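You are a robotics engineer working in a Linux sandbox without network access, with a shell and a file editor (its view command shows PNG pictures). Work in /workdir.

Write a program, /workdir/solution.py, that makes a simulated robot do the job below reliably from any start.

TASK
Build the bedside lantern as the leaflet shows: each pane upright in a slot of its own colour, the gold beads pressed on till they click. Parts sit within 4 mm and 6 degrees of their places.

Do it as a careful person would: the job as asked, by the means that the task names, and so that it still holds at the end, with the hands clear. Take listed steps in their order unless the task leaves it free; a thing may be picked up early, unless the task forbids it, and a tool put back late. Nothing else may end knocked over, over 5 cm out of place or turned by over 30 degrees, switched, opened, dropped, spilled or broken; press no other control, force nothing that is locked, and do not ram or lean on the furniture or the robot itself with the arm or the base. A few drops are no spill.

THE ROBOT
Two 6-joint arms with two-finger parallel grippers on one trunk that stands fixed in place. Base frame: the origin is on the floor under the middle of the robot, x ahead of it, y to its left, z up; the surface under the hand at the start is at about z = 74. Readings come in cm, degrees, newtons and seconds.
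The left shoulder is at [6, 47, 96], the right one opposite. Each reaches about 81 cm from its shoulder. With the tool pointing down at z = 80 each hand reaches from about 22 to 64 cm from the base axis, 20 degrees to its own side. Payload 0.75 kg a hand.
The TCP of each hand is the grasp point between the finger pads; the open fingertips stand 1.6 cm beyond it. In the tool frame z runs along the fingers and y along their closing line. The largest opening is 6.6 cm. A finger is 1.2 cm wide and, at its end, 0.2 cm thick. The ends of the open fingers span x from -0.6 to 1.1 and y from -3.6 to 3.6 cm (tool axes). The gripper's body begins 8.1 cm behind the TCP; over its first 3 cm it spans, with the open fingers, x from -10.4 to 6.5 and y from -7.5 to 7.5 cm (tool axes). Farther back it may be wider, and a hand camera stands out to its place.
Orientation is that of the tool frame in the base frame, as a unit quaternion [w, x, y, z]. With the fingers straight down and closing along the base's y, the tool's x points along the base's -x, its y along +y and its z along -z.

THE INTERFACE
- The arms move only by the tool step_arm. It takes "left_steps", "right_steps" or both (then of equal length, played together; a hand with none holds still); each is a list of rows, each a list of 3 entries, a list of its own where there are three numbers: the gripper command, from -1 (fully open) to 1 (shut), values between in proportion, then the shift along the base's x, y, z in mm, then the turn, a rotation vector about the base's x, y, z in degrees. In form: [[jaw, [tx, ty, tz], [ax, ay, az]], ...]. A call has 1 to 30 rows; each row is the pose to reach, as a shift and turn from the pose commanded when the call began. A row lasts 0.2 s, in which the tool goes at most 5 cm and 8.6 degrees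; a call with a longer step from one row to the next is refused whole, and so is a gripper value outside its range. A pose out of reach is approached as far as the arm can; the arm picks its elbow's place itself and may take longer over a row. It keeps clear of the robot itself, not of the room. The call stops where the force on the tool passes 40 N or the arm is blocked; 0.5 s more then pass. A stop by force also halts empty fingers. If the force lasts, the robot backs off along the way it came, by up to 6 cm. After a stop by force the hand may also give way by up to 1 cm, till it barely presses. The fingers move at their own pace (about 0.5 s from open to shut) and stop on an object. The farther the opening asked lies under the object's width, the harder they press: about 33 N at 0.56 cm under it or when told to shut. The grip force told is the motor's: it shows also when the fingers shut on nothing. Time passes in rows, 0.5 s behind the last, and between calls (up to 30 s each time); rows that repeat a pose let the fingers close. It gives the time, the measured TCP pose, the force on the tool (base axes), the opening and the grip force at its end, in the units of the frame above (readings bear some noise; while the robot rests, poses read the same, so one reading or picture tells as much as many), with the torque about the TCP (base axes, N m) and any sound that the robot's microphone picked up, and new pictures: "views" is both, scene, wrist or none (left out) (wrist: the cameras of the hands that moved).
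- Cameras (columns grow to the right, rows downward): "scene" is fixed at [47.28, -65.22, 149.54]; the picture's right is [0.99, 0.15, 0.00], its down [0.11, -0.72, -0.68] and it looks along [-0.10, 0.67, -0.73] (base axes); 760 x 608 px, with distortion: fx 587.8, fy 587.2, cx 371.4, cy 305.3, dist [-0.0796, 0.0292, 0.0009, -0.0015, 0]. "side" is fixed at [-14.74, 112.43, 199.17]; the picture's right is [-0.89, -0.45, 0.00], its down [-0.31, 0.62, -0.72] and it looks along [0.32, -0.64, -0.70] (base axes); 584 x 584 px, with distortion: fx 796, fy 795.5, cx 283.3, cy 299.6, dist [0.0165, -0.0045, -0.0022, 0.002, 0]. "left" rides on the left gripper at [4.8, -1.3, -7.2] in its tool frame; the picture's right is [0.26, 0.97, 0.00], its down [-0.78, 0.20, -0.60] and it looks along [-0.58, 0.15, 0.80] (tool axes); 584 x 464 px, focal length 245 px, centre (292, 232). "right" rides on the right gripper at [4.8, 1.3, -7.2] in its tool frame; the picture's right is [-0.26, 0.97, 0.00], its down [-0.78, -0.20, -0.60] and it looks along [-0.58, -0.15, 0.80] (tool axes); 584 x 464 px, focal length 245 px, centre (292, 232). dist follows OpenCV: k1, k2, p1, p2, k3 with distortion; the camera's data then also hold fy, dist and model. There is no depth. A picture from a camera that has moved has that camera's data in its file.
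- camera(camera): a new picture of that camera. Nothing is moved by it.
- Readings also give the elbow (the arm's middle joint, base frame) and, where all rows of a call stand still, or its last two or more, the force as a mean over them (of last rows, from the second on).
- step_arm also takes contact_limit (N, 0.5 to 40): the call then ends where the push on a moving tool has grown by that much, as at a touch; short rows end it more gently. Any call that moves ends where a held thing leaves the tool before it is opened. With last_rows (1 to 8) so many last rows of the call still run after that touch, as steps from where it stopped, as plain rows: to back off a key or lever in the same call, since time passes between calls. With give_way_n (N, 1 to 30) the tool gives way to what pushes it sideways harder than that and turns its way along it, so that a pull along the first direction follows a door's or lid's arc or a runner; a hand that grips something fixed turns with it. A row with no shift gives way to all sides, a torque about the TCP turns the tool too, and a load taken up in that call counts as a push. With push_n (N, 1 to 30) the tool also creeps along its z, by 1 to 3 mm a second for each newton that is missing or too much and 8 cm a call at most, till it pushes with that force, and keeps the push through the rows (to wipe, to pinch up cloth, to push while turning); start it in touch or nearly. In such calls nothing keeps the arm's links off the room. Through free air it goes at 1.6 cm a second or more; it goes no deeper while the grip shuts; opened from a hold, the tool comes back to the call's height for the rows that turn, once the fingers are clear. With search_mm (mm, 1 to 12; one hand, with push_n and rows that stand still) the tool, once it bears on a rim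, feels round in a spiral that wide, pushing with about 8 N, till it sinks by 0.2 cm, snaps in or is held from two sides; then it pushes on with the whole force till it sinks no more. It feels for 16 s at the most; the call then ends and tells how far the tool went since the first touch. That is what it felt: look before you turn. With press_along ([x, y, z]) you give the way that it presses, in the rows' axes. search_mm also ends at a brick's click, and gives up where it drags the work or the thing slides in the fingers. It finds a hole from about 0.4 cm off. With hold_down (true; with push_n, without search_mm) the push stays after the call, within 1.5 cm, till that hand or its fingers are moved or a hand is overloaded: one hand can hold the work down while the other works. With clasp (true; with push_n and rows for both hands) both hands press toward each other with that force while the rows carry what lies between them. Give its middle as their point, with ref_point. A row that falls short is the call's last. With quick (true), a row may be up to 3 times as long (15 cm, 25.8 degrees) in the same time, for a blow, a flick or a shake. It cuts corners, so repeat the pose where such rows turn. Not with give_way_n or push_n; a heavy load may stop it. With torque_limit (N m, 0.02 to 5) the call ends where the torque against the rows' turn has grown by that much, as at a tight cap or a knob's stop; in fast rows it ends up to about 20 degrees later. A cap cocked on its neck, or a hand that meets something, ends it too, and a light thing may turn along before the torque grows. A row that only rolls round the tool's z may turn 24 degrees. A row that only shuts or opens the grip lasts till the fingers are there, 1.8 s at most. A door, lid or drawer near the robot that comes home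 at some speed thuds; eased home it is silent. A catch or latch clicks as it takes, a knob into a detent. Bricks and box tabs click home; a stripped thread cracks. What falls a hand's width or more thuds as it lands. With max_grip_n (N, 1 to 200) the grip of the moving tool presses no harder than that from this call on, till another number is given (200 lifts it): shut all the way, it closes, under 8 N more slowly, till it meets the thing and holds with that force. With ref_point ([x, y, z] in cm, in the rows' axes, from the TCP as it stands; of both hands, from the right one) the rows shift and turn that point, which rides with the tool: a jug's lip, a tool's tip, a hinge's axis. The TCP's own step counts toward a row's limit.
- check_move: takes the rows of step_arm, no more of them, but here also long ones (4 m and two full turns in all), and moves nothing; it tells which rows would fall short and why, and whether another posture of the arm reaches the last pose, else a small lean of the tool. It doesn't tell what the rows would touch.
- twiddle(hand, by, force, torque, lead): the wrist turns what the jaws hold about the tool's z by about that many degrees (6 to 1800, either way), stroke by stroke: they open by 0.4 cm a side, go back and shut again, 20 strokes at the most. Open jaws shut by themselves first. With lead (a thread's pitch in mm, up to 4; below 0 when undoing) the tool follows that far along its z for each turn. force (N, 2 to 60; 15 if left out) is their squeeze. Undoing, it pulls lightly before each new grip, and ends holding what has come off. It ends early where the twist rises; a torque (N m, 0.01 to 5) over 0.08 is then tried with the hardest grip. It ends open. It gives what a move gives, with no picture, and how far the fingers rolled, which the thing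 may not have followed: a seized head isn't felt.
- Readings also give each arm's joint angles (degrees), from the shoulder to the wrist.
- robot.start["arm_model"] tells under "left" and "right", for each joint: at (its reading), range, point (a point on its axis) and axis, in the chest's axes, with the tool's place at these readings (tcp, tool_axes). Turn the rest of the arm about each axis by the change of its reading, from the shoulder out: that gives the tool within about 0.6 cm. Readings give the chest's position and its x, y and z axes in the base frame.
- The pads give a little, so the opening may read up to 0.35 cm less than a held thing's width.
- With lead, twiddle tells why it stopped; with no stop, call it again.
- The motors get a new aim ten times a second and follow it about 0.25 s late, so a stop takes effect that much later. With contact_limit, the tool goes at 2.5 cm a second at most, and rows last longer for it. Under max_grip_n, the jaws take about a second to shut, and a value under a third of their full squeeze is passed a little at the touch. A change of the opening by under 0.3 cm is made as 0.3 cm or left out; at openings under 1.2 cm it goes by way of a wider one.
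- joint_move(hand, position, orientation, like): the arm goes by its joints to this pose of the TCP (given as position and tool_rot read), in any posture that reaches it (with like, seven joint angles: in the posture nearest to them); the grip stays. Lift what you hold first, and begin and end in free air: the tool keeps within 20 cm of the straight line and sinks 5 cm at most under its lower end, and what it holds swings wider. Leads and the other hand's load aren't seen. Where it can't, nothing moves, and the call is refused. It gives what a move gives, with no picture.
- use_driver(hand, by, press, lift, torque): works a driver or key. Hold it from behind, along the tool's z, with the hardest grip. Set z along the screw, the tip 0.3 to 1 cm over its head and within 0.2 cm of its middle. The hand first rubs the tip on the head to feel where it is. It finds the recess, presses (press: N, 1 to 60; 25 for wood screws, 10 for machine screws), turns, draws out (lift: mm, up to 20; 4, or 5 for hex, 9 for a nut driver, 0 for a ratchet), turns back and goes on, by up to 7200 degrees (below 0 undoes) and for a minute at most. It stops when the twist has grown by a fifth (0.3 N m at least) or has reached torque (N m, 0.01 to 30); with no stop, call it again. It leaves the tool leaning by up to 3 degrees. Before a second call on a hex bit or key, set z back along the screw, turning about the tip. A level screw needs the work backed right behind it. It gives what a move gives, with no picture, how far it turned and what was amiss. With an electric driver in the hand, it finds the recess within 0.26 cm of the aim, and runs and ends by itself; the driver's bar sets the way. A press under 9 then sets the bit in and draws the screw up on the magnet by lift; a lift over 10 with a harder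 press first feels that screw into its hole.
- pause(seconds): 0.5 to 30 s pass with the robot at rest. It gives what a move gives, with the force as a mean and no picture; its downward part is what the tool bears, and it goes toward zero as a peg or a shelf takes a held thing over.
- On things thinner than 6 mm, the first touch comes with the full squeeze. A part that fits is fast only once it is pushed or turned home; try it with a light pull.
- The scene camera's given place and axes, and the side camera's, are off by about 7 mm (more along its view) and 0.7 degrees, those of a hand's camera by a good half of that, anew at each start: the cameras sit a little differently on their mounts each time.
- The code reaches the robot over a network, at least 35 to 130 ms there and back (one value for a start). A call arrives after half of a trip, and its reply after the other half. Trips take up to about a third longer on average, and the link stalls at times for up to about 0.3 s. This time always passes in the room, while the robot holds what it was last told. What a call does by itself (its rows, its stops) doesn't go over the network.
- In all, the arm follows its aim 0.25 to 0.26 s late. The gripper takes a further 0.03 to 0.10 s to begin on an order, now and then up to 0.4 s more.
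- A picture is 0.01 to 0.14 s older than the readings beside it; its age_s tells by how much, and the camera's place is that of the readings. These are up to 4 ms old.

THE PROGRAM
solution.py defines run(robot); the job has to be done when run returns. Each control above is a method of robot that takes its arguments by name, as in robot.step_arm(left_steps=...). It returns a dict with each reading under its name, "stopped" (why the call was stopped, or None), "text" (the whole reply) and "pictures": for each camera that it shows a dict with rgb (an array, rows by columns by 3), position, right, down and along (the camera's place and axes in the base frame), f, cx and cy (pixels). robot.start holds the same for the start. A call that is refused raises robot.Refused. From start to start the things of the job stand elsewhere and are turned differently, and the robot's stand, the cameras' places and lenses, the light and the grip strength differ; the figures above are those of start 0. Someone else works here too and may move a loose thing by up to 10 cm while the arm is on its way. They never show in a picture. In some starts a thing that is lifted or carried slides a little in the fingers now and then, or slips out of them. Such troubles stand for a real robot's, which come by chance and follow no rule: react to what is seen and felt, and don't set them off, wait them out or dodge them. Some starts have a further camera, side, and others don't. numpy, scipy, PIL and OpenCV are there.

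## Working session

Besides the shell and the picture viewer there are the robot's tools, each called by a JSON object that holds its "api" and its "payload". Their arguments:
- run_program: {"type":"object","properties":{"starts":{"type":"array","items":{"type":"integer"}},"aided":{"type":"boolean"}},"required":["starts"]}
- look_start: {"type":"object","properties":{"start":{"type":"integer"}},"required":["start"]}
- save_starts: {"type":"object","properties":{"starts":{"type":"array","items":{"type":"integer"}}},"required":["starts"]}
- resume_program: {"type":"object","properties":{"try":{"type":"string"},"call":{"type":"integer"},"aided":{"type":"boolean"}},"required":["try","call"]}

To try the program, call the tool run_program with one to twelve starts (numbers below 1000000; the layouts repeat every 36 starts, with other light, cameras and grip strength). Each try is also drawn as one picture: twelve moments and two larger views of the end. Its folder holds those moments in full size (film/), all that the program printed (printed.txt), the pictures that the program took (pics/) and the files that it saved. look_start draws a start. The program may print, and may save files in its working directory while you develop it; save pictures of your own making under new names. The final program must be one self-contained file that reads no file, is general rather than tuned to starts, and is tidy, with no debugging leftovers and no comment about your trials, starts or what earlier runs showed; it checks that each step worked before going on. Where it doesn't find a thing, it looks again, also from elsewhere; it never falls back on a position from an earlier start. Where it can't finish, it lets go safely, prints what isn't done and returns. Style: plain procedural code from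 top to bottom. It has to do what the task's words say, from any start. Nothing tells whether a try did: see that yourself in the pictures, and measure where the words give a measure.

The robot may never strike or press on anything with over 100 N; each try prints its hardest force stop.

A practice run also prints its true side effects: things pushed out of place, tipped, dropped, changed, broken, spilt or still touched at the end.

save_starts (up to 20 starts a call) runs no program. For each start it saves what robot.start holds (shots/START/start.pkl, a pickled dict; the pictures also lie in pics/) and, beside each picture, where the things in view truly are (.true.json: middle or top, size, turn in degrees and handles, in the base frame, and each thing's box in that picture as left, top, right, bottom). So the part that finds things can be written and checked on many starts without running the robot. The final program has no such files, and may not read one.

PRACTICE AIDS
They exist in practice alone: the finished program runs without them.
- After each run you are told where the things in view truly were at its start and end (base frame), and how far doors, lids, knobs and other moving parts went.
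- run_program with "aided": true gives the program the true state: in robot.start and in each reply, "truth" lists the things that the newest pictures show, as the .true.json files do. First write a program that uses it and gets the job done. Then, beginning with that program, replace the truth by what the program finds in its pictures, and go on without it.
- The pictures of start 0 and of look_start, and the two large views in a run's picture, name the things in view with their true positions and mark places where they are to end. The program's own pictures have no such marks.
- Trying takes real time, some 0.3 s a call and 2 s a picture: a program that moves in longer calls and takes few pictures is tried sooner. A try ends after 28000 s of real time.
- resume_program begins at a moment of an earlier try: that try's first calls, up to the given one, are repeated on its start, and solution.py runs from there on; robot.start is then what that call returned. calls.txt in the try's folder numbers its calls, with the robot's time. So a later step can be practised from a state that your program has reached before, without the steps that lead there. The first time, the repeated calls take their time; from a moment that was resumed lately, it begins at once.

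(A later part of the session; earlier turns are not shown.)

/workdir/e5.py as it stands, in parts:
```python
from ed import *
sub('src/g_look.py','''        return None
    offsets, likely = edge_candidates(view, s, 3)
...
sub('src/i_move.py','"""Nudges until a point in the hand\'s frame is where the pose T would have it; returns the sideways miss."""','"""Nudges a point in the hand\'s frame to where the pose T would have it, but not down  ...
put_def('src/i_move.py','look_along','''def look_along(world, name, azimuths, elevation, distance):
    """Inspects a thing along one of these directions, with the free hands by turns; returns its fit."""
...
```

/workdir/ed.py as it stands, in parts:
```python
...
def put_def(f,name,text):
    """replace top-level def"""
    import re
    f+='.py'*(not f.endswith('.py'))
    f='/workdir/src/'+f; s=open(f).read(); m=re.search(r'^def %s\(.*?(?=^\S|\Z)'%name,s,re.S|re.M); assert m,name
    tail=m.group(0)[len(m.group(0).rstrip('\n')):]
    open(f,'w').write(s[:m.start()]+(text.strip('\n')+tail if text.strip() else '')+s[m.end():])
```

```bash
cd /workdir; python3 - <<'E'
s=open('e5.py').read()
i=s.index("put_def('src/i_move.py','look_along'")
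s="from ed import *\n"+s[i:].replace("'src/","'")
open('e5b.py','w').write(s)
E
cp -r src old/src_v7b; python3 e5b.py && echo ok; cat src/k_job.py src/j_skills.py
```

```text
ok


# ---------------------------------------------------------------- the job

STEPS = [[("candle", RING)], [(colour + " pane", slot) for colour, slot in zip(SIDE_COLOURS, SLOTS)],
         [("post", socket) for socket in SOCKETS], [("roof", TOP)], [("bead", pin) for pin in PINS]]


def is_done(world, kind, place):
    frame = world["frames"].get(occupant(world, place), {})
    return frame.get("kind") == kind and frame["fast"]


def open_tasks(world):
    """What is left of the first incomplete step."""
    return next(filter(None, ([task for task in step if not is_done(world, *task)] for step in STEPS)), [])


def loose_parts(world, kind):
    finished = [occupant(world, place) for step in STEPS for part, place in step if is_done(world, part, place)]
    return [name for name in things(world, kind) if name not in finished]


def start_costs(world, maps, name):
    """The costs of the grips on a part where it is, with what has been learnt from failed tries."""
    frame = world["frames"][name]
    return grip_costs(world, maps, frame["kind"], placed(world, name)) + frame["shunned"]


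def ordered(world, tasks):
    """The tasks in an order in which no part blocks the way to a later one, found by taking the finished step apart."""
    parts = {kind: loose_parts(world, kind) for kind, _ in tasks}
    starts = {kind: np.min([start_costs(world, height_maps(world, [name]), name) for name in names], axis=0)
              for kind, names in parts.items() if names}
    earlier, later = [task for task in tasks if task[0] in starts], []

    def cost(k):
        kind, place = earlier[k]
        built = [(KINDS[part]["shape"], seat_pose(world, other)) for part, other in earlier if other is not place]
        maps = height_maps(world, sum(parts.values(), []), built)
        spares = [other for _, other in later if kind != "bead"]
        return next_leg(world, maps, kind, starts[kind], seat_costs(world, maps, kind, place), spares)[0]

    while earlier:
        later.insert(0, earlier.pop(min(range(len(earlier)), key=cost)))
    return later


def best_leg(world, kind, place):
    """The first leg of the cheapest way for any loose part of the kind: (cost, hand, grip, spare place, part)."""
    legs = [(np.inf, None, None, None, None)]
    for detours in (False, True):
        for name in loose_parts(world, kind) if legs[0][0] > 4 else []:
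            if occupant(world, place) not in (None, name):
                continue
            maps = height_maps(world, [name])
            start, finish = start_costs(world, maps, name), seat_costs(world, maps, kind, place)
            spares = spare_places(world, maps, kind) if detours else []
            legs.append((*next_leg(world, maps, kind, start, finish, spares), name))
        legs.sort(key=lambda leg: leg[0])
    return legs[0]


def salvage_leg(world):
    """A leg that takes a fallen pane or post toward a stand, if there is one."""
    for name in fallen(world):
        kind, maps = world["frames"][name]["kind"], height_maps(world, [name])
        finish = np.min([seat_costs(world, maps, kind, stand) for stand in STANDS[kind.split()[-1]]], axis=0)
        leg = next_leg(world, maps, kind, start_costs(world, maps, name), finish, spare_places(world, maps, kind), direct=False)
        if np.isfinite(leg[0]):
            return *leg, name
    return None


def rescue_leg(world):
    """A leg that takes away a bead which the finished lantern would shield from the hands, if there is one."""
    lantern = [(LANTERN, placed(world, "plinth"))]
    taller = [name for name in things(world) if name != "board" and not name.startswith("bead")]
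    for name in loose_parts(world, "bead") if occupant(world, TOP) is None else []:
        later = grip_costs(world, height_maps(world, taller + [name], lantern), "bead", placed(world, name))
        if later.min() > 2.5:
            maps, bare = height_maps(world, [name], lantern), height_maps(world, taller)
            start = start_costs(world, height_maps(world, [name]), name)
            finish = np.min([seat_costs(world, bare, "bead", pin) for pin in PINS], axis=0)
            leg = next_leg(world, maps, "bead", start, finish, spare_places(world, maps, "bead"), direct=False)
            DEBUG("rescue", name, later.min(), start.min(), leg[0])
            if start.min() < later.min() - 1 and np.isfinite(leg[0]):
                return *leg, name
    return None


def is_flawed(world, name):
    """Whether a part in the lantern is a bead that has not clicked or a pane that leans too far to stay up."""
    frame = world["frames"][name]
    if frame["kind"] == "bead":
        return frame["parent"] == "plinth" and not frame["clicked"]
    return name in slotted_panes(world) and abs(lean_of(world, name)) > (3.0 if occupant(world, TOP) else 1.7)


def tipped_panes(world):
    return [name for name in slotted_panes(world) if is_flawed(world, name) and world["frames"][name]["mendings"] < 25]


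def must_be_open(world):
    """Whether something under the roof is still to be done or mended, and no bead keeps the roof on."""
    is_complete = all(is_done(world, *task) for step in STEPS[:3] for task in step) and not tipped_panes(world)
    return not is_complete and not is_pinned(world)


def opening_leg(world):
    """A leg that takes the roof off again, if that is needed and there is one."""
    if occupant(world, TOP) and must_be_open(world):
        maps = height_maps(world, ["roof"])
        costs = start_costs(world, maps, "roof")
        leg = next_leg(world, maps, "roof", costs, costs, spare_places(world, maps, "roof"), direct=False)
        if np.isfinite(leg[0]):
            return *leg, "roof"
    return None


def mend_a_part(world):
    """Mends a flawed part if there is one within reach; returns whether there was."""
    for name in [] if occupant(world, TOP) else tipped_panes(world):
        world["frames"][name]["mendings"] += 1
        if right_pane(world, name):
            return True
    for name in things(world, "bead"):
        frame = world["frames"][name]
        if is_flawed(world, name) and frame["mendings"] < 3:
            frame["mendings"] += 1
            costs = start_costs(world, height_maps(world, [name]), name)
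            cost, hand, grip, _ = next_leg(world, None, "bead", costs, costs, [])
            if cost < 12:
                DEBUG("plan", name, cost, hand, grip, frame["seat"])
                press_again(world, hand, name, grip)
                return True
    return False


def worst_pin(world, plinth):
    """The cost of the pin that will be hardest to reach if the plinth stands like this."""
    maps = height_maps(world, things(world), [(KINDS["roof"]["shape"], plinth @ TOP["pose"])])
    return max(grip_costs(world, maps, "bead", plinth @ pin["pose"]).min() for pin in PINS)


def dragged(plinth, grip, by):
    """The plinth's pose after a socket has been drawn along: it swivels in the fingers and trails behind."""
    socket = apply(plinth, grip["point"] * (1, 1, 0))
    lever = socket - plinth[:3, 3]
    return shift(socket + by) @ turn("z", np.degrees(np.cross(lever, by)[..., 2] / (lever @ lever + 41))) @ shift(-socket) @ plinth


def draw_plinth_nearer(world):
    """Slides and turns the still bare plinth a little if otherwise a pin would be out of reach; returns whether it did."""
    plinth, frame = placed(world, "plinth"), world["frames"]["plinth"]
    if len(riders(world, "plinth")) > 1 or frame["mendings"] >= 3 or worst_pin(world, plinth) < 3.5 + frame["mendings"]:
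        return False
    frame["mendings"] += 1
    costs, maps = start_costs(world, height_maps(world), "plinth"), height_maps(world)
    rim, options = skin(lathe([(9.75, 0.3), (9.75, 0.4)], 6), 0.5), []
    for k in np.flatnonzero(np.isfinite(costs.min(0))):
        for by in apply(turn("z", np.arange(100, 261, 20)), [(1.5, 0, 0), (3, 0, 0), (4, 0, 0)]).reshape(-1, 3):
            way = dragged(plinth, GRIPS["plinth"][k], np.outer([0.3, 0.5, 0.7, 1], by))
            swept, total = apply(way, rim), untwist(world["dragged"] @ inverse(plinth) @ way[-1])
            is_beyond = np.max(apply(inverse(plinth), swept) @ SIDES[:, :3, 0].T, axis=-1) > 8.9
            if np.all(intrusion(maps, FINGERTIP, swept[is_beyond]) < 0) and np.linalg.norm(total[:3]) < 4 and abs(total[5]) < 20:
                cost = max(worst_pin(world, T) for T in way[-2:]) + 0.1 * costs[:, k].min()
                options.append((cost, HANDS[costs[:, k].argmin()], GRIPS["plinth"][k], way[-1]))
    cost, hand, grip, goal = min(options, key=lambda option: option[0], default=(np.inf, None, None, None))
    DEBUG("drag", worst_pin(world, plinth), cost)
    if cost >= worst_pin(world, plinth):
        return False
    drag_plinth(world, hand, grip, goal)
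    return True


def unload(world, hand):
    """Puts the held part where it is bound for or, if its grip or a flaw forbids that, in a spare place."""
    arm, maps = world[hand], height_maps(world)
    kind = world["frames"][arm["holds"]]["kind"]

    def cost(place):
        return load_stances(world, maps, hand, place)[0].min() + place["toll"]

    spares = [(place, False) for place in sorted(spare_places(world, maps, kind), key=cost)]
    is_early = kind == "roof" and must_be_open(world)
    for place, final in [*spares, arm["goal"]] if is_early else [arm["goal"], *spares]:
        failures = sum(np.allclose(place["pose"], T) for T in arm["tried"])
        if failures < 3 and occupant(world, place) is None and np.isfinite(cost(place)):
            arm["tried"].append(place["pose"])
            return put(world, hand, place, final)
    raise RuntimeError(f"there is nowhere to put the {kind}")


def shun(world, hand, name, grip):
    """Makes a grip dearer for the next plan, and like grips a little, in case it fails."""
    frame = world["frames"][name]
    same = np.array([other is grip for other in GRIPS[frame["kind"]]])
    frame["shunned"] = frame["shunned"] + np.outer(np.array(HANDS) == hand, 0.5 + same)


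def advance(world):
    """Moves one part by one leg of its way; returns whether there was a way."""
    for name in things(world, "pane") if occupant(world, TOP) is None else []:
        add_doubt(world, name, spread(0, (0, 1.0, 0)) * (world["frames"][name]["seat"] is not None))
    look(world, "scene")
    search(world)
    for hand in HANDS:
        if world[hand]["holds"]:
            unload(world, hand)
            return True
    inspect_fallen(world)
    inspect_beads(world)
    inspect_panes(world)
    search(world)
    if draw_plinth_nearer(world) or mend_a_part(world):
        return True
    leg, tasks = opening_leg(world) or salvage_leg(world) or rescue_leg(world), open_tasks(world)
    if {id(place) for _, place in tasks} != {id(place) for kind, place in world["order"] if not is_done(world, kind, place)}:
        world["order"] = ordered(world, tasks)
    for kind, place in world["order"] if leg is None else []:
        if not is_done(world, kind, place):
            leg = best_leg(world, kind, place)
            if np.isfinite(leg[0]):
                break
    if leg is None or not np.isfinite(leg[0]):
        return False
    cost, hand, grip, spare, name = leg
    world[hand]["goal"] = (spare, False) if spare else (place, True)
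    DEBUG("plan", name, cost, hand, grip, world[hand]["goal"][0])
    shun(world, hand, name, grip)
    take(world, hand, name, grip)
    if name == "roof":  # even this light jolt may topple a pane
        note_touch(world)
        look(world, "scene")
        inspect_panes(world)
    unload(world, hand)
    return True


def back_off(world):
    """After trouble: notes what has left the fingers and takes the hands straight up until they are clear."""
    for hand in HANDS:
        if world[hand]["holds"] and world[hand]["gap"] < max(world[hand]["grip"]["width"] - 0.6, 0.15):
            lose(world, world[hand]["holds"])
        if world[hand]["holds"] is None and world[hand]["jaw"] == 1 and world[hand]["gap"] > 0.15:
            set_fingers(world, hand, min(world[hand]["gap"] + 1.6, WIDEST))
        depth = intrusion(height_maps(world), TRAVEL, loaded_points(world, hand, world[hand]["joints"])).max()
        if depth > 0.3:
            glide(world, hand, shift(min(depth + 0.5, 6) * UP) @ placed(world, hand))


def abandon(world, hand):
    """Gets rid of a load at the end: in a spare place if it can, else on whatever is under it."""
    name = world[hand]["holds"]
    world[hand]["tried"] = [world[hand]["goal"][0]["pose"]] * 3
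    attempt(world, unload, hand)
    if world[hand]["holds"]:
        depth = intrusion(height_maps(world), BARE, loaded_points(world, hand, world[hand]["joints"])).max()
        attempt(world, glide, hand, shift(min(depth + 0.2, 0) * UP) @ placed(world, hand))
        set_fingers(world, hand, world[hand]["grip"]["opening"])
        lose(world, name)
        back_off(world)


def attempt(world, action, *arguments):
    """Runs an action and returns its result; after trouble, reports it and returns None."""
    try:
        return action(world, *arguments)
    except (RuntimeError, ValueError, world["robot"].Refused) as trouble:
        print(f"Trouble: {trouble}.")
        return None


def start_afresh(world):
    """When no way is left: forgets what has failed, and surveys the kit again."""
    world["order"] = []
    for frame in world["frames"].values():
        frame.update(searches=0, inspections=0, shunned=0)
    survey(world)


def build(world):
    """Goes on leg by leg, and after trouble afresh from what is seen, until nothing more can be done."""
    troubles = dead_ends = 0
    for _ in range(160):
        DEBUG("step", *(open_tasks(world) or [("check", None)])[0])
        moved = attempt(world, advance)
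        troubles, dead_ends = troubles + (moved is None), dead_ends + (moved is False)
        if moved is None:
            attempt(world, back_off)
        if troubles > 20 or dead_ends > 2 or moved is False and not open_tasks(world):
            break
        if moved is False:
            attempt(world, start_afresh)
    for hand in HANDS:
        if world[hand]["holds"]:
            attempt(world, abandon, hand)
        attempt(world, park, hand)


def run(robot):
    world = new_world(robot)
    DEBUG("world", world)
    if attempt(world, find_board):
        attempt(world, survey)
        build(world)
    left_over = [kind for step in STEPS for kind, place in step
                 if not is_done(world, kind, place) or is_flawed(world, occupant(world, place))]
    print("Not done: " + ", ".join(left_over) + "." if left_over else "The lantern is built.")
    DEBUG("end")


# ---------------------------------------------------------------- taking and placing

HOVER = 0.5
RELEASE = {"pane": 0.4, "bead": 0.6}  # lowering ends this high: a pane lands more squarely by itself, a bead has to be pressed


def clear_the_line(world, hand, line):
    """Parks the other hand if it stands in the way of these tool poses; returns the points that this arm sweeps."""
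    swept, other = loaded_points(world, hand, joints_for(world, hand, line), WIDEST), OTHER[hand]
    if clearance(swept, loaded_points(world, other, world[other]["joints"])).min() < 3.7:
        park(world, other)
    return swept


def note_touch(world):
    """After a touch on the lantern, its panes have to be seen anew."""
    for name in slotted_panes(world):
        world["frames"][name].update(checked=False, inspections=0)


def lose(world, name):
    """Notes that a thing is no longer in the hand, and the seat into which it may have dropped."""
    below = [place for place in holes(world, world["frames"][name]["kind"])
             if np.linalg.norm((seat_pose(world, place) - placed(world, name))[:2, 3]) < 2]
    set_frame(world, name, "board", relative(world, name, "board"), np.zeros(6), known=False, seat=(below + [None])[0])
    note_touch(world)
    for hand in HANDS:
        if world[hand]["holds"] == name:
            world[hand]["holds"] = None


def check_grip(world, hand):
    name, width = world[hand]["holds"], world[hand]["grip"]["width"]
    if not max(width - 0.6, 0.15) < world[hand]["gap"] < width + 0.5:
        lose(world, name)
        raise RuntimeError(f"the {world['frames'][name]['kind']} is not in the fingers")


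def grasp(world, hand, name, grip):
    """Comes down on a part and grips it; returns how far the hand must rise before it can travel."""
    kind, start = world["frames"][name]["kind"], placed(world, name)
    cost, rise = stances(world, height_maps(world, [name]), hand, kind, start, grip["tools"], grip["opening"])
    tool, rise = grip["tools"][cost.argmin()], max(rise[cost.argmin()], 5.0)
    line = shift(np.linspace(0, rise, 4)[:, None] * UP) @ start @ tool
    clear_the_line(world, hand, line)
    set_fingers(world, hand, grip["opening"])
    travel(world, hand, joints_for(world, hand, line[-1]))
    world["begun"] = True
    for height, leeway, tries in ((4.0, 0.3, 0), (1.6, 0.1, 1), (0.0, 0.1, 3)):
        glide(world, hand, shift(height * UP) @ placed(world, name) @ tool)
        allow_slip(world, name, leeway)
        fit = look(world, hand, [name]).get(name)
        if (poor(fit) if height else amiss(fit, 14)) or name in missing(world):
            refute(world, name)
            raise RuntimeError(f"the {kind} is not where it was")
        change = untwist(inverse(start) @ placed(world, name))
        if np.linalg.norm(change[:3]) > 0.8 or np.linalg.norm(change[3:]) > 15:
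            raise RuntimeError(f"the {kind} lies otherwise than it seemed")
        goal = shift(height * UP) @ placed(world, name) @ tool
        if height == 0 and (placed(world, hand) - goal)[2, 3] > 0.55:
            raise RuntimeError(f"the fingers met something beside the {kind}")
        settle(world, hand, goal, apply(inverse(tool), grip["point"]), 0.12, tries)
    set_fingers(world, hand, 0)
    pads = placed(world, hand) @ shift(apply(inverse(tool), grip["point"]))
    ideal = placed(world, hand) @ inverse(tool)
    askew = untwist(inverse(pads) @ placed(world, name) @ inverse(ideal) @ pads) * (1, 0, 1, 0, 1, 0)
    held = inverse(placed(world, hand)) @ pads @ twist(askew) @ inverse(pads) @ ideal
    set_frame(world, name, hand, held, spread(0.04, 0.5), seat=None, fast=False, clicked=False)
    world[hand].update(holds=name, grip=grip, tried=[])
    check_grip(world, hand)
    return rise


def bind(world, hand, place):
    """Notes that the held part belongs in the place where it is, turned as it is."""
    name = world[hand]["holds"]
    yaw = heading((inverse(seat_pose(world, place)) @ placed(world, name))[:3, 0])
    world[hand].update(place=place, turn=turn("z", yaw - wrap(yaw, kind_of(world, name)["period"])))


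def pull_out(world, hand, height):
    """Rights a part that is held in its seat, where it would wedge if it leant, and raises it slowly."""
    glide(world, hand, tool_at(world, hand, 0.1), 0.3)
    glide(world, hand, tool_at(world, hand, height), 0.3)


def take(world, hand, name, grip):
    """Grips a part and lifts it clear, making sure that the plinth does not come up with it."""
    place = world["frames"][name]["seat"]
    rise = grasp(world, hand, name, grip)
    if place and place["depth"]:
        bind(world, hand, place)
        pull_out(world, hand, place["depth"] + 0.3)
        if place["parent"] == "plinth" and amiss(look(world, hand).get("plinth"), 40):
            glide(world, hand, tool_at(world, hand, 0.1), 0.3)
            let_go(world, hand, rise, [hand], False, 0.3)
            raise RuntimeError("the part sticks in the plinth")
        rise -= place["depth"] + 0.3
    glide(world, hand, shift(rise * UP) @ placed(world, hand))
    see_load(world, hand, 0.25)


def see_load(world, hand, slip):
    """Checks that the part is still held and measures how it sits in the fingers."""
    check_grip(world, hand)
    allow_slip(world, world[hand]["holds"], slip)
    look(world, hand)


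def foot(world, hand):
    """The foot of the held part, in the hand's frame."""
    return relative(world, world[hand]["holds"], hand)[:3, 3]


def tool_at(world, hand, height):
    """The tool's pose when the held part is this high over the place that it is bound for."""
    arm = world[hand]
    return shift(height * UP) @ seat_pose(world, arm["place"]) @ arm["turn"] @ relative(world, hand, arm["holds"])


def check_course(world, hand, planned):
    """Raises if the held part or its place has shifted so far that the way must be planned anew."""
    change = untwist(inverse(planned) @ tool_at(world, hand, 0))
    if "plinth" in lost(world) or np.linalg.norm(change[:3]) > 1.2 or np.linalg.norm(change[3:]) > 8:
        raise RuntimeError("the part or its place has shifted")


def post_watcher(world, hand, swept):
    """Takes the other hand's camera to where it sees the held part go into its seat, across the fingers' plane."""
    name, place = world[hand]["holds"], world[hand]["place"]
    hover = tool_at(world, hand, place["depth"] + HOVER)
    heights = place["depth"] + HOVER + np.linspace(0, 2 * middle_of(world, name)[2], 5)
    points = seat_pose(world, place)[:3, 3] + np.outer(heights, UP)
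    wish = (either_way(hover[:3, 1]), 30, 17, 0)
    return go_and_see(world, OTHER[hand], points[1], wish, points, other_bodies(world, name) + [(GRIPPER_SHAPE, hover)], swept)


def aim(world, hand, cameras, planned):
    """Brings the held part's foot over the mouth of its seat, looking and correcting by turns."""
    place = world[hand]["place"]
    height = place["depth"] + HOVER
    glide(world, hand, tool_at(world, hand, height))
    for _ in range(3):
        settle(world, hand, tool_at(world, hand, height), foot(world, hand), place["slack"])
        check_grip(world, hand)
        allow_slip(world, world[hand]["holds"], 0.02)
        for camera in cameras:
            look(world, camera)
        check_course(world, hand, planned)
        if settle(world, hand, tool_at(world, hand, height), foot(world, hand), place["slack"], 0) < 1.3 * place["slack"]:
            break


def lower(world, hand, end):
    """Lowers the part in short steps until its foot is this high over its seat or it stalls; returns whether it is in."""
    point, stalls = foot(world, hand), 0

    def foot_height():
        return (apply(placed(world, hand), point) - apply(tool_at(world, hand, 0), point))[2]

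    height = foot_height()
    while height > end + 0.1 and stalls < 2:
        glide(world, hand, tool_at(world, hand, max(height - 0.35, end)), 0.3)
        stalls, height = stalls + (height - foot_height() < 0.1), foot_height()
        DEBUG("lower", hand, height, stalls)
    return height < end + 0.4


def press(world, hand):
    """Presses straight down, harder and harder, until a click is heard, and eases off."""
    glide(world, hand, tool_at(world, hand, 0.1), 0.3)
    start, per_newton, force = solve_joints(world[hand]["command"]), bearing(world, hand, foot(world, hand)), 0
    while not world["frames"][world[hand]["holds"]]["clicked"] and force < 30:
        force += 3
        play(world, hand, start + np.outer(force - np.array([2, 1, 0, 0]), per_newton))
        DEBUG("press", hand, force, apply(placed(world, hand), foot(world, hand)) - apply(tool_at(world, hand, 0), foot(world, hand)))
    play(world, hand, start + np.outer(np.arange(force, -2, -1), per_newton))


def let_go(world, hand, rise, cameras, fast, plinth_slip=0.05):
    """Opens the fingers, takes the hand up, and checks that the part has stayed."""
    arm = world[hand]
    name, place = arm["holds"], arm["place"]
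    set_fingers(world, hand, arm["grip"]["opening"])
    arm["holds"] = None
    set_frame(world, name, place["parent"], place["pose"] @ arm["turn"], spread((0.05, 0.08, 0.07), (1.0, 2.5, 0.5)),
              seat=place, fast=fast, shunned=0)
    allow_slip(world, "plinth", plinth_slip)
    if place["parent"] == "plinth":
        note_touch(world)
    glide(world, hand, shift(max(rise - place["depth"], 4) * UP) @ placed(world, hand))
    fits = [look(world, camera, [name]).get(name) for camera in cameras]
    DEBUG("put", name, place)
    if not any(map(good, fits)) and any(map(poor, fits)):
        refute(world, name)
        raise RuntimeError(f"the {world['frames'][name]['kind']} did not stay in its place")


def put(world, hand, place, final):
    """Carries the held part to a place, lowers it in under the eyes of both hands' cameras and lets go."""
    name = world[hand]["holds"]
    kind, depth = world["frames"][name]["kind"], place["depth"]
    cost, rise, turns = load_stances(world, height_maps(world), hand, place)
    world[hand].update(place=place, turn=turns[cost.argmin()])
    rise, entry = rise[cost.argmin()], seat_entry(world, place)
    line = shift(np.linspace(0, 1, 4)[:, None] * (entry + rise * UP)) @ tool_at(world, hand, 0)
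    swept = clear_the_line(world, hand, line)
    travel(world, hand, joints_for(world, hand, line[-1]))
    cameras = [hand, OTHER[hand]] if depth and post_watcher(world, hand, swept) else [hand]
    allow_slip(world, "plinth", 0.1)
    see_load(world, hand, 0.25)
    look(world, cameras[-1])
    check_course(world, hand, line[0])
    glide(world, hand, shift(0.4 * entry) @ tool_at(world, hand, depth + HOVER + 0.8))
    for _ in range(4):
        aim(world, hand, cameras, line[0])
        if lower(world, hand, RELEASE.get(kind.split()[-1], -0.07) if depth else -0.07):
            if kind == "bead" and final:
                press(world, hand)
            return let_go(world, hand, rise, cameras, final)
        print(f"The {kind} met the rim; aiming again.")
        allow_slip(world, name, 0.15)
        allow_slip(world, "plinth", 0.05)
    glide(world, hand, shift(entry) @ tool_at(world, hand, rise))
    world["frames"][name]["evidence"] = 0
    raise RuntimeError(f"the {kind} does not go in")


def press_again(world, hand, name, grip):
    """Takes hold of a bead on its pin and presses it once more."""
    place = world["frames"][name]["seat"]
    rise = grasp(world, hand, name, grip)
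    bind(world, hand, place)
    try:
        press(world, hand)
    finally:
        let_go(world, hand, rise, [hand], True)


def right_pane(world, name):
    """Stands a tipped pane up by sliding its top along under the fingertips; returns whether they can reach it."""
    frame, maps, (tools, costs) = world["frames"][name], height_maps(world, [name]), TOUCHES
    upright, askew = seat_pose(world, frame["seat"]), shift(overhang(world, name), 0) @ tools
    rated = np.array([[stances(world, maps, hand, frame["kind"], upright, T, 0) for T in (tools, askew)] for hand in HANDS])
    variety = world["random"].uniform(0, min(0.5 * (frame["mendings"] - 1), 3), (2, len(costs)))
    costs = costs + rated[:, :, 0].mean(1) + variety
    arm, k = np.unravel_index(costs.argmin(), costs.shape)
    DEBUG("stroke", name, costs.min(), HANDS[arm], tools[k, :3, 2], lean_of(world, name))
    if np.isinf(costs.min()):
        return False
    hand, rise = HANDS[arm], max(rated[arm, :, 1, k].max(), 5.0)

    def tool(height):
        return seat_pose(world, frame["seat"]) @ shift(overhang(world, name), 0, height) @ tools[k]

    def see_lean(expected):
        set_frame(world, name, "plinth", frame["seat"]["pose"] @ turn("y", expected), spread(0.06, (0.5, 1.5, 0.5)))
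        note_touch(world)
        look(world, hand)
        DEBUG("lean", name, lean_of(world, name), apply(placed(world, hand), TIP) - apply(tool(0), TIP))

    clear_the_line(world, hand, tool(np.linspace(0, rise, 4)))
    set_fingers(world, hand, 0)
    travel(world, hand, joints_for(world, hand, tool(rise)))
    for height in (3.0, 0.6):
        glide(world, hand, tool(height))
        see_lean(lean_of(world, name))
    settle(world, hand, tool(0.6), TIP, 0.1)
    glide(world, hand, tool(-0.2), 0.3)
    see_lean(lean_of(world, name))
    for _ in range(3):
        if abs(lean_of(world, name)) > 0.5 and (apply(placed(world, hand), TIP) - apply(tool(0), TIP))[2] > -0.35:
            creep(world, hand, -overhang(world, name) * upright[:3, 0], 10, 4)
            see_lean(0)
    creep(world, hand, 0.5 * UP, 90)
    see_lean(lean_of(world, name))
    glide(world, hand, tool(rise))
    note_touch(world)
    return True


def drag_plinth(world, hand, grip, goal):
    """Slides the plinth over the board to a pose, holding it by a socket."""
    start, rise = placed(world, "plinth"), grasp(world, hand, "plinth", grip)
    try:
        glide(world, hand, goal @ inverse(start) @ placed(world, hand), 0.4)
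    finally:
        world[hand].update(place=seat("board", relative(world, "plinth", "board")), turn=np.eye(4))
        let_go(world, hand, rise, [hand], False, 0.4)
    world["dragged"] = world["dragged"] @ inverse(start) @ placed(world, "plinth")
```

```bash
cd /workdir; cat src/i_move.py; cat build.sh; cat dall.sh
```

```text
# ---------------------------------------------------------------- moving and looking

STIFFNESS = np.array([300.0, 490, 360, 230, 230, 230])  # N cm for each degree between a joint and its command


def lead_for(joints, way):
    """How far the command must be ahead of soft joints that move this way (1, -1, or 0 at rest): friction and sag."""
    reach, lean = np.sin(np.radians([joints[1], joints[1] + joints[2] + joints[4]]))
    return way * np.array([0.11, 0.66 + 0.39 * reach, 0.4, 0.2, 0.16, 0.17]) - (0, 0.66 + reach, 0.48, 0, 0.3 * lean, 0)


def play(world, hand, commands):
    """Runs commanded joint angles as rows; a stop raises RuntimeError."""
    arm = world[hand]
    commands = np.vstack([through(pair, 1.3) for pair in zip([solve_joints(arm["command"]), *commands], commands)])
    for first in range(0, len(commands), 30):
        poses = chain(commands[first:first + 30])[6]
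        turns = Rotation.from_matrix(poses[:, :3, :3] @ arm["command"][:3, :3].T).as_rotvec(degrees=True)
        shifts = 10 * (poses[:, :3, 3] - arm["command"][:3, 3])
        rows = [[arm["jaw"], s.tolist(), t.tolist()] for s, t in zip(shifts, turns)]
        reply = world["robot"].step_arm(**{hand + "_steps": rows})
        take_readings(world, reply)
        arm["command"] = poses[-1]
        if arm["holds"] and any(sound in reply["text"] for sound in ("snap", "click")):
            world["frames"][arm["holds"]]["clicked"] = True
        DEBUG("play", hand, commands[first:first + 30], reply)
        if "commanded pose is now" in reply["text"]:
            arm["command"] = arm["read"]
        if reply["stopped"] or arm["command"] is arm["read"]:
            raise RuntimeError(reply["stopped"] or "a pose was out of reach")
        if np.abs(solve_joints(arm["command"]) - arm["joints"])[:3].max() > 8:
            raise RuntimeError("the arm does not follow")


def follow(world, hand, steps):
    """Moves through joint angles, leading each joint by its sag and friction."""
    before, commands = world[hand]["joints"], []
    lead = np.clip(solve_joints(world[hand]["command"]) - before, -3, 3)
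    for joints in steps:
        push = np.clip((joints - before) / 0.1, -1, 1)
        lead = lead + np.abs(push) * (lead_for(joints, np.sign(push)) - lead)
        commands.append(joints + lead)
        before = joints
    play(world, hand, commands + commands[-1:])


def set_command(world, hand, joints):
    """A short move to an absolute pose, after which the program and the robot agree on what is commanded."""
    T = chain(joints + lead_for(joints, 0))[6]
    x, y, z, w = Rotation.from_matrix(T[:3, :3]).as_quat().tolist()
    take_readings(world, world["robot"].joint_move(hand=hand, position=(T[:3, 3] + SHOULDER[hand]).tolist(), orientation=[w, x, y, z]))
    world[hand]["command"] = T


def set_fingers(world, hand, gap):
    world[hand]["jaw"] = float(1 - 2 * gap / WIDEST)
    play(world, hand, [solve_joints(world[hand]["command"])] * 2)


def glide(world, hand, T, pace=1.5):
    """Takes the tool in a straight line to a pose."""
    start = placed(world, hand)
    way = untwist(inverse(start) @ T)
    count = int(max(np.linalg.norm(way[:3]) / pace, np.linalg.norm(way[3:]) / 4)) + 2
    steps = joints_for(world, hand, start @ twist(np.arange(1, count + 1)[:, None] / count * way))
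    jump = np.abs(np.diff(steps, axis=0, prepend=[world[hand]["joints"]])).max()
    if not within_limits(steps[-1], JOINT_LEEWAY) or jump > 40 or np.linalg.norm(way[3:]) > 25:
        raise RuntimeError("the straight way is out of reach")
    follow(world, hand, steps)


def levers(world, hand, point):
    """How far a point in the hand's frame moves for a degree of each joint."""
    slopes = motion(world, hand)[:, world["frames"][hand + " joints"]["slot"]]
    return slopes[:3] + np.radians(np.cross(slopes[3:].T, apply(placed(world, hand), point)).T)


def bearing(world, hand, point):
    """How far the command must be ahead of the joints for a point in the hand's frame to bear down with a newton."""
    return -np.degrees(levers(world, hand, point)[2]) / STIFFNESS


def creep(world, hand, by, rows, force=0):
    """Shifts the fingertips in even rows: bearing down with this force all the way or, with none, easing off by degrees."""
    joints, goal = world[hand]["joints"], joints_for(world, hand, shift(by) @ placed(world, hand))
    lead = lead_for(goal, np.clip((goal - joints) / 0.1, -1, 1)) + force * bearing(world, hand, TIP)
    play(world, hand, np.linspace(joints + lead if force else solve_joints(world[hand]["command"]), goal + lead, rows))


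def nudge(world, hand, point, by):
    """Shifts a point in the hand's frame by a small step, using only the three stiff joints."""
    arm, change = world[hand], np.r_[np.linalg.solve(levers(world, hand, point)[:, :3], by), 0, 0, 0]
    lead, wanted = solve_joints(arm["command"]) - arm["joints"], lead_for(arm["joints"], 0.8 * np.sign(change))
    lead = np.where(change > 0.03, np.maximum(lead, wanted), np.where(change < -0.03, np.minimum(lead, wanted), lead))
    play(world, hand, [arm["joints"] + lead + share * change for share in (0.5, 1, 1)])


def settle(world, hand, T, point, slack, tries=3):
    """Nudges a point in the hand's frame to where the pose T would have it, but not down against a touch; returns the
    sideways miss."""
    for remaining in range(tries, -1, -1):
        miss = apply(T, point) - apply(placed(world, hand), point)
        if world[hand]["force"][2] > 12:
            miss[2] = max(miss[2], 0)
        DEBUG("settle", hand, miss)
        if remaining == 0 or np.linalg.norm(miss[:2]) < slack and abs(miss[2]) < 0.22:
            return np.linalg.norm(miss[:2])
        nudge(world, hand, point, miss)


def travel(world, hand, goal):
    """Takes the hand to joint angles in free air, parking the other hand if it is in the way."""
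    maps = height_maps(world)
    for arm, margin in ((hand, TRAVEL), (OTHER[hand], TRAVEL), (hand, TRAVEL), (hand, BODY), (OTHER[hand], BODY),
                        (hand, BODY), (hand, FINGER_BACK)):
        aim = goal if arm == hand else PARKED[arm]
        steps = None if arm != hand and is_parked(world, arm) else route(world, maps, arm, aim, margin)
        if steps is not None:
            follow(world, arm, steps)
            if aim is PARKED[arm] or np.linalg.norm(world[arm]["read"][:3, 3] - chain(aim)[6][:3, 3]) > 0.7:
                set_command(world, arm, aim)
            if arm == hand:
                return
    raise RuntimeError("there is no free path")


def park(world, hand):
    if not is_parked(world, hand):
        travel(world, hand, PARKED[hand])


def take_picture(world, camera):
    """A picture that goes with the latest readings: if the hand has crept on since, both are taken anew."""
    for _ in range(3):
        view = prepare(world["robot"].camera(camera=camera)["pictures"][camera])
        view["camera"] = camera + " camera"
        if camera not in HANDS:
            break
        due = shift(SHOULDER[camera]) @ world[camera]["read"] @ world["frames"][view["camera"]]["pose"]
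        if np.linalg.norm((view["stated"] - due)[:3, 3]) < 0.12:
            break
        take_readings(world, world["robot"].pause(seconds=0.5))
    return view


def look(world, camera, unsure=()):
    """Takes a picture and corrects the model by it; a thing that keeps missing its place counts as lost."""
    view = take_picture(world, camera)
    DEBUG("look", view, unsure)
    fits = study(world, view, unsure)
    settled = [name for name in fits if world["frames"][name]["parent"] in (None, "board") and name != "plinth"]
    if amiss(joint_fit(fits, settled), 100) and find_base(world, view, "board"):
        fits = study(world, view, unsure)
    if poor(fits.get("plinth")) and fits["plinth"][1] >= 60 and find_base(world, view, "plinth"):
        fits = study(world, view, unsure)
    for name, fit in fits.items():
        frame = world["frames"][name]
        is_shaded = frame["kind"] not in ("roof", "bead") and world["frames"]["roof"]["parent"] != "board"
        if frame["parent"] == "plinth" and (is_shaded or poor(fits.get("plinth"))):
            continue
        is_loose = frame["parent"] == "board" and name != "plinth" and not (frame["seat"] and frame["seat"]["depth"])
        if is_loose and camera in HANDS and not good(fit) and fit[1] >= 30:
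            sight = (centre(world, name) - placed(world, view["camera"])[:3, 3]) @ placed(world, "board")[:3, :3]
            fits[name] = fit = find_on_ray(world, view, name, unit(sight)) or fit
        frame["sightings"] += good(fit)
        frame["misses"] = 0 if good(fit) else frame["misses"] + amiss(fit, 60 if "plinth" in (name, frame["parent"]) else 25)
        if name != "plinth" and frame["parent"] in ("board", "plinth") and frame["misses"] > min(frame["sightings"], 2):
            print(f"The {frame['kind']} is not where it was.")
            refute(world, name)
    discover(world, view)
    DEBUG("looked", view, fits)
    return fits


def go_and_see(world, hand, target, wish, points=None, bodies=None, avoid=None):
    """Takes the hand to a viewpoint near the wish from which the points are seen; returns whether there is one."""
    maps, other = height_maps(world), OTHER[hand]
    joints, cost = viewpoints(world, maps, hand, target, wish)
    avoid = loaded_points(world, other, world[other]["joints"]) if avoid is None else avoid
    k = np.flatnonzero(clearance(loaded_points(world, hand, joints, WIDEST), avoid) > 4)[:40]
    if points is not None:
        cost[k] += [5 * hidden_share(world, hand, q, points, bodies) for q in joints[k]]
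    for best in k[np.argsort(cost[k])][:6]:
        steps = route(world, maps, hand, joints[best])
        if steps is not None:
            follow(world, hand, steps)
            if world[hand]["jaw"] > -1 and world[hand]["holds"] is None:
                set_fingers(world, hand, WIDEST)
            return True
    return False


# board x, y (for the left hand; mirrored for the right), then azimuth, elevation, distance and roll of the line of sight
SURVEY = [(-6, 27, -15, 60, 37, 0), (-14, 34, 30, 70, 30, 60), (-2, 22, -60, 35, 30, 0), (-14, 12, -90, 70, 24, -60),
          (2, 26, -30, 70, 30, 150), (-4, 0, -30, 55, 30, 0), (-12, 4, -50, 72, 30, -150), (0, 0, -50, 30, 24, 0)]


def survey_view(world, hand, x, y, azimuth, elevation, distance, roll):
    side = 1 if hand == "left" else -1
    if go_and_see(world, hand, apply(placed(world, "board"), (x, side * y, 2)), (side * azimuth, elevation, distance, side * roll)):
        look(world, hand)


def look_from_afar(world):
    for camera in ("scene", "side"):
        if camera + " camera" in world["frames"]:
            look(world, camera)


def find_board(world):
    """Finds the board from afar or, failing that, with the camera of a hand held high; returns whether it did."""
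    high = {hand: raised(world, hand, world[hand]["joints"], 104) for hand in HANDS}
    for hand in HANDS:
        set_command(world, hand, high[hand])
    for hand in HANDS:
        follow(world, hand, through([world[hand]["joints"], PARKED[hand]]))
    for camera in ("scene", "side", *HANDS):
        if camera in HANDS:
            follow(world, camera, through([world[camera]["joints"], high[camera]]))
        if camera + " camera" in world["frames"] and lay_out(world, take_picture(world, camera)) > 0.25:
            look(world, camera)
            return True
    return False


def survey(world):
    """Finds the loose parts, and learns the arms' and cameras' errors by seeing the kit from many postures."""
    look_from_afar(world)
    for hand in HANDS:
        for wish in SURVEY:
            survey_view(world, hand, *wish)
        park(world, hand)


def nearest_hands(point):
    return sorted(HANDS, key=lambda hand: np.linalg.norm(SHOULDER[hand] - point))


def either_way(axis):
    return heading(axis) + np.array([0, 180])


def look_along(world, name, azimuths, elevation, distance):
    """Inspects a thing along one of these directions, with the free hands by turns; returns its fit."""
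    frame, middle = world["frames"][name], centre(world, name)
    hands = [hand for hand in nearest_hands(middle) if world[hand]["holds"] is None]
    hand = hands[frame["inspections"] % len(hands)]
    frame["inspections"] += 1
    points = apply(placed(world, name), np.outer([0.8, 1.4, 1.9], middle_of(world, name)))
    DEBUG("inspect", name, hand)
    if go_and_see(world, hand, points[1], (azimuths, elevation, distance, 0), points, other_bodies(world, name)):
        return look(world, hand).get(name)
    return None


def inspect_fallen(world):
    """Looks at each fallen part from two sides."""
    for axis in (2, 1):
        for name in fallen(world):
            if world["frames"][name]["inspections"] < 4:
                look_along(world, name, either_way(placed(world, name)[:3, axis]), 60, 26)


def inspect_beads(world):
    """Looks along each loose bead whose ends have not yet been told apart."""
    for name in things(world, "bead") * 2:
        frame, axis = world["frames"][name], placed(world, name)[:3, 2]
        if frame["known"] and frame["parent"] == "board" and frame["evidence"] < SURE and frame["inspections"] < 3:
            look_along(world, name, either_way(axis), 32 if abs(axis[2]) < 0.5 else 72, 19)


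def inspect_panes(world):
    """Looks at each pane in a slot that has not been seen clearly since the last touch, while it can still be mended:
    along it from above or, under the roof, aslant from outside."""
    for name in [] if is_pinned(world) else slotted_panes(world) * 3:
        frame, axes = world["frames"][name], placed(world, name)[:3, :3].T
        if not frame["known"] or frame["checked"]:
            continue
        if occupant(world, TOP) and frame["inspections"] < 2:
            look_along(world, name, heading(-axes[0]) + np.array([-50, 50]), 20, 24)
        elif not occupant(world, TOP) and frame["inspections"] < 3:
            fit = look_along(world, name, either_way(axes[1]), 62 - 10 * frame["inspections"], 24)
            if amiss(fit, 30) and not frame["checked"]:
                print(f"The {frame['kind']} is no longer in its slot.")
                refute(world, name)


def lost(world):
    return missing(world) + (["plinth"] if world["frames"]["plinth"]["misses"] else [])


def search(world):
    """Looks for lost things: from afar with the arms out of the way, then closely where they were, then everywhere."""
    if all(world["frames"][name]["searches"] >= 2 for name in lost(world)):
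        return
    for name in lost(world):
        world["frames"][name]["searches"] += 1
    for hand in HANDS:
        park(world, hand)
    look_from_afar(world)
    for name in lost(world):
        last = centre(world, name) * (1, 1, 0) + (TABLE_HEIGHT + 2) * UP
        for hand in nearest_hands(last):
            for swing, elevation in ((0, 72), (50, 45), (-50, 45)):
                wish = (heading(last - SHOULDER[hand]) + swing, elevation, 30, 0)
                if name in lost(world) and go_and_see(world, hand, last, wish):
                    look(world, hand)
            park(world, hand)
    for hand in HANDS:
        for wish in SURVEY:
            if lost(world):
                survey_view(world, hand, *wish)
        park(world, hand)
#!/bin/sh
# dev build: ./build.sh [extra files]; final build: ./build.sh final
cd /workdir
if [ "$1" = final ]; then cat src/*.py | grep -v '^ *DEBUG(' > solution.py; else cat src/*.py hooks.py "$@" > solution.py; fi
export OMP_NUM_THREADS=1 OPENBLAS_NUM_THREADS=1
mkdir -p /tmp/dry; echo "$@" | tr ' ' '\n' | xargs -P2 -I{} sh -c 'python3 dry.py {} > /tmp/dry/{}.txt 2>&1'
for n in "$@"; do python3 - $n <<'PY'
import sys,re
n=sys.argv[1]; t=open(f'/tmp/dry/{n}.txt').read()
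P=re.findall(r' plan (\w+)\s?\d? cost (\S+) (\w)\w+ width (\S+) tilt (\S+) -> (\S+)',t)
hard=' '.join(f"{k[:2]}{h}{ti}{'e' if w=='2.37' else ''}:{float(c):.0f}>{d[:6]}" for k,c,h,w,ti,d in P if float(c)>3)
print(n,len(P),'trouble',t.count('Trouble'),re.findall(r'Not done.*|Error.*',t),re.findall(r'END t=\d+',t),hard[:150],re.findall(r'drag (.*)',t))
PY
done
```

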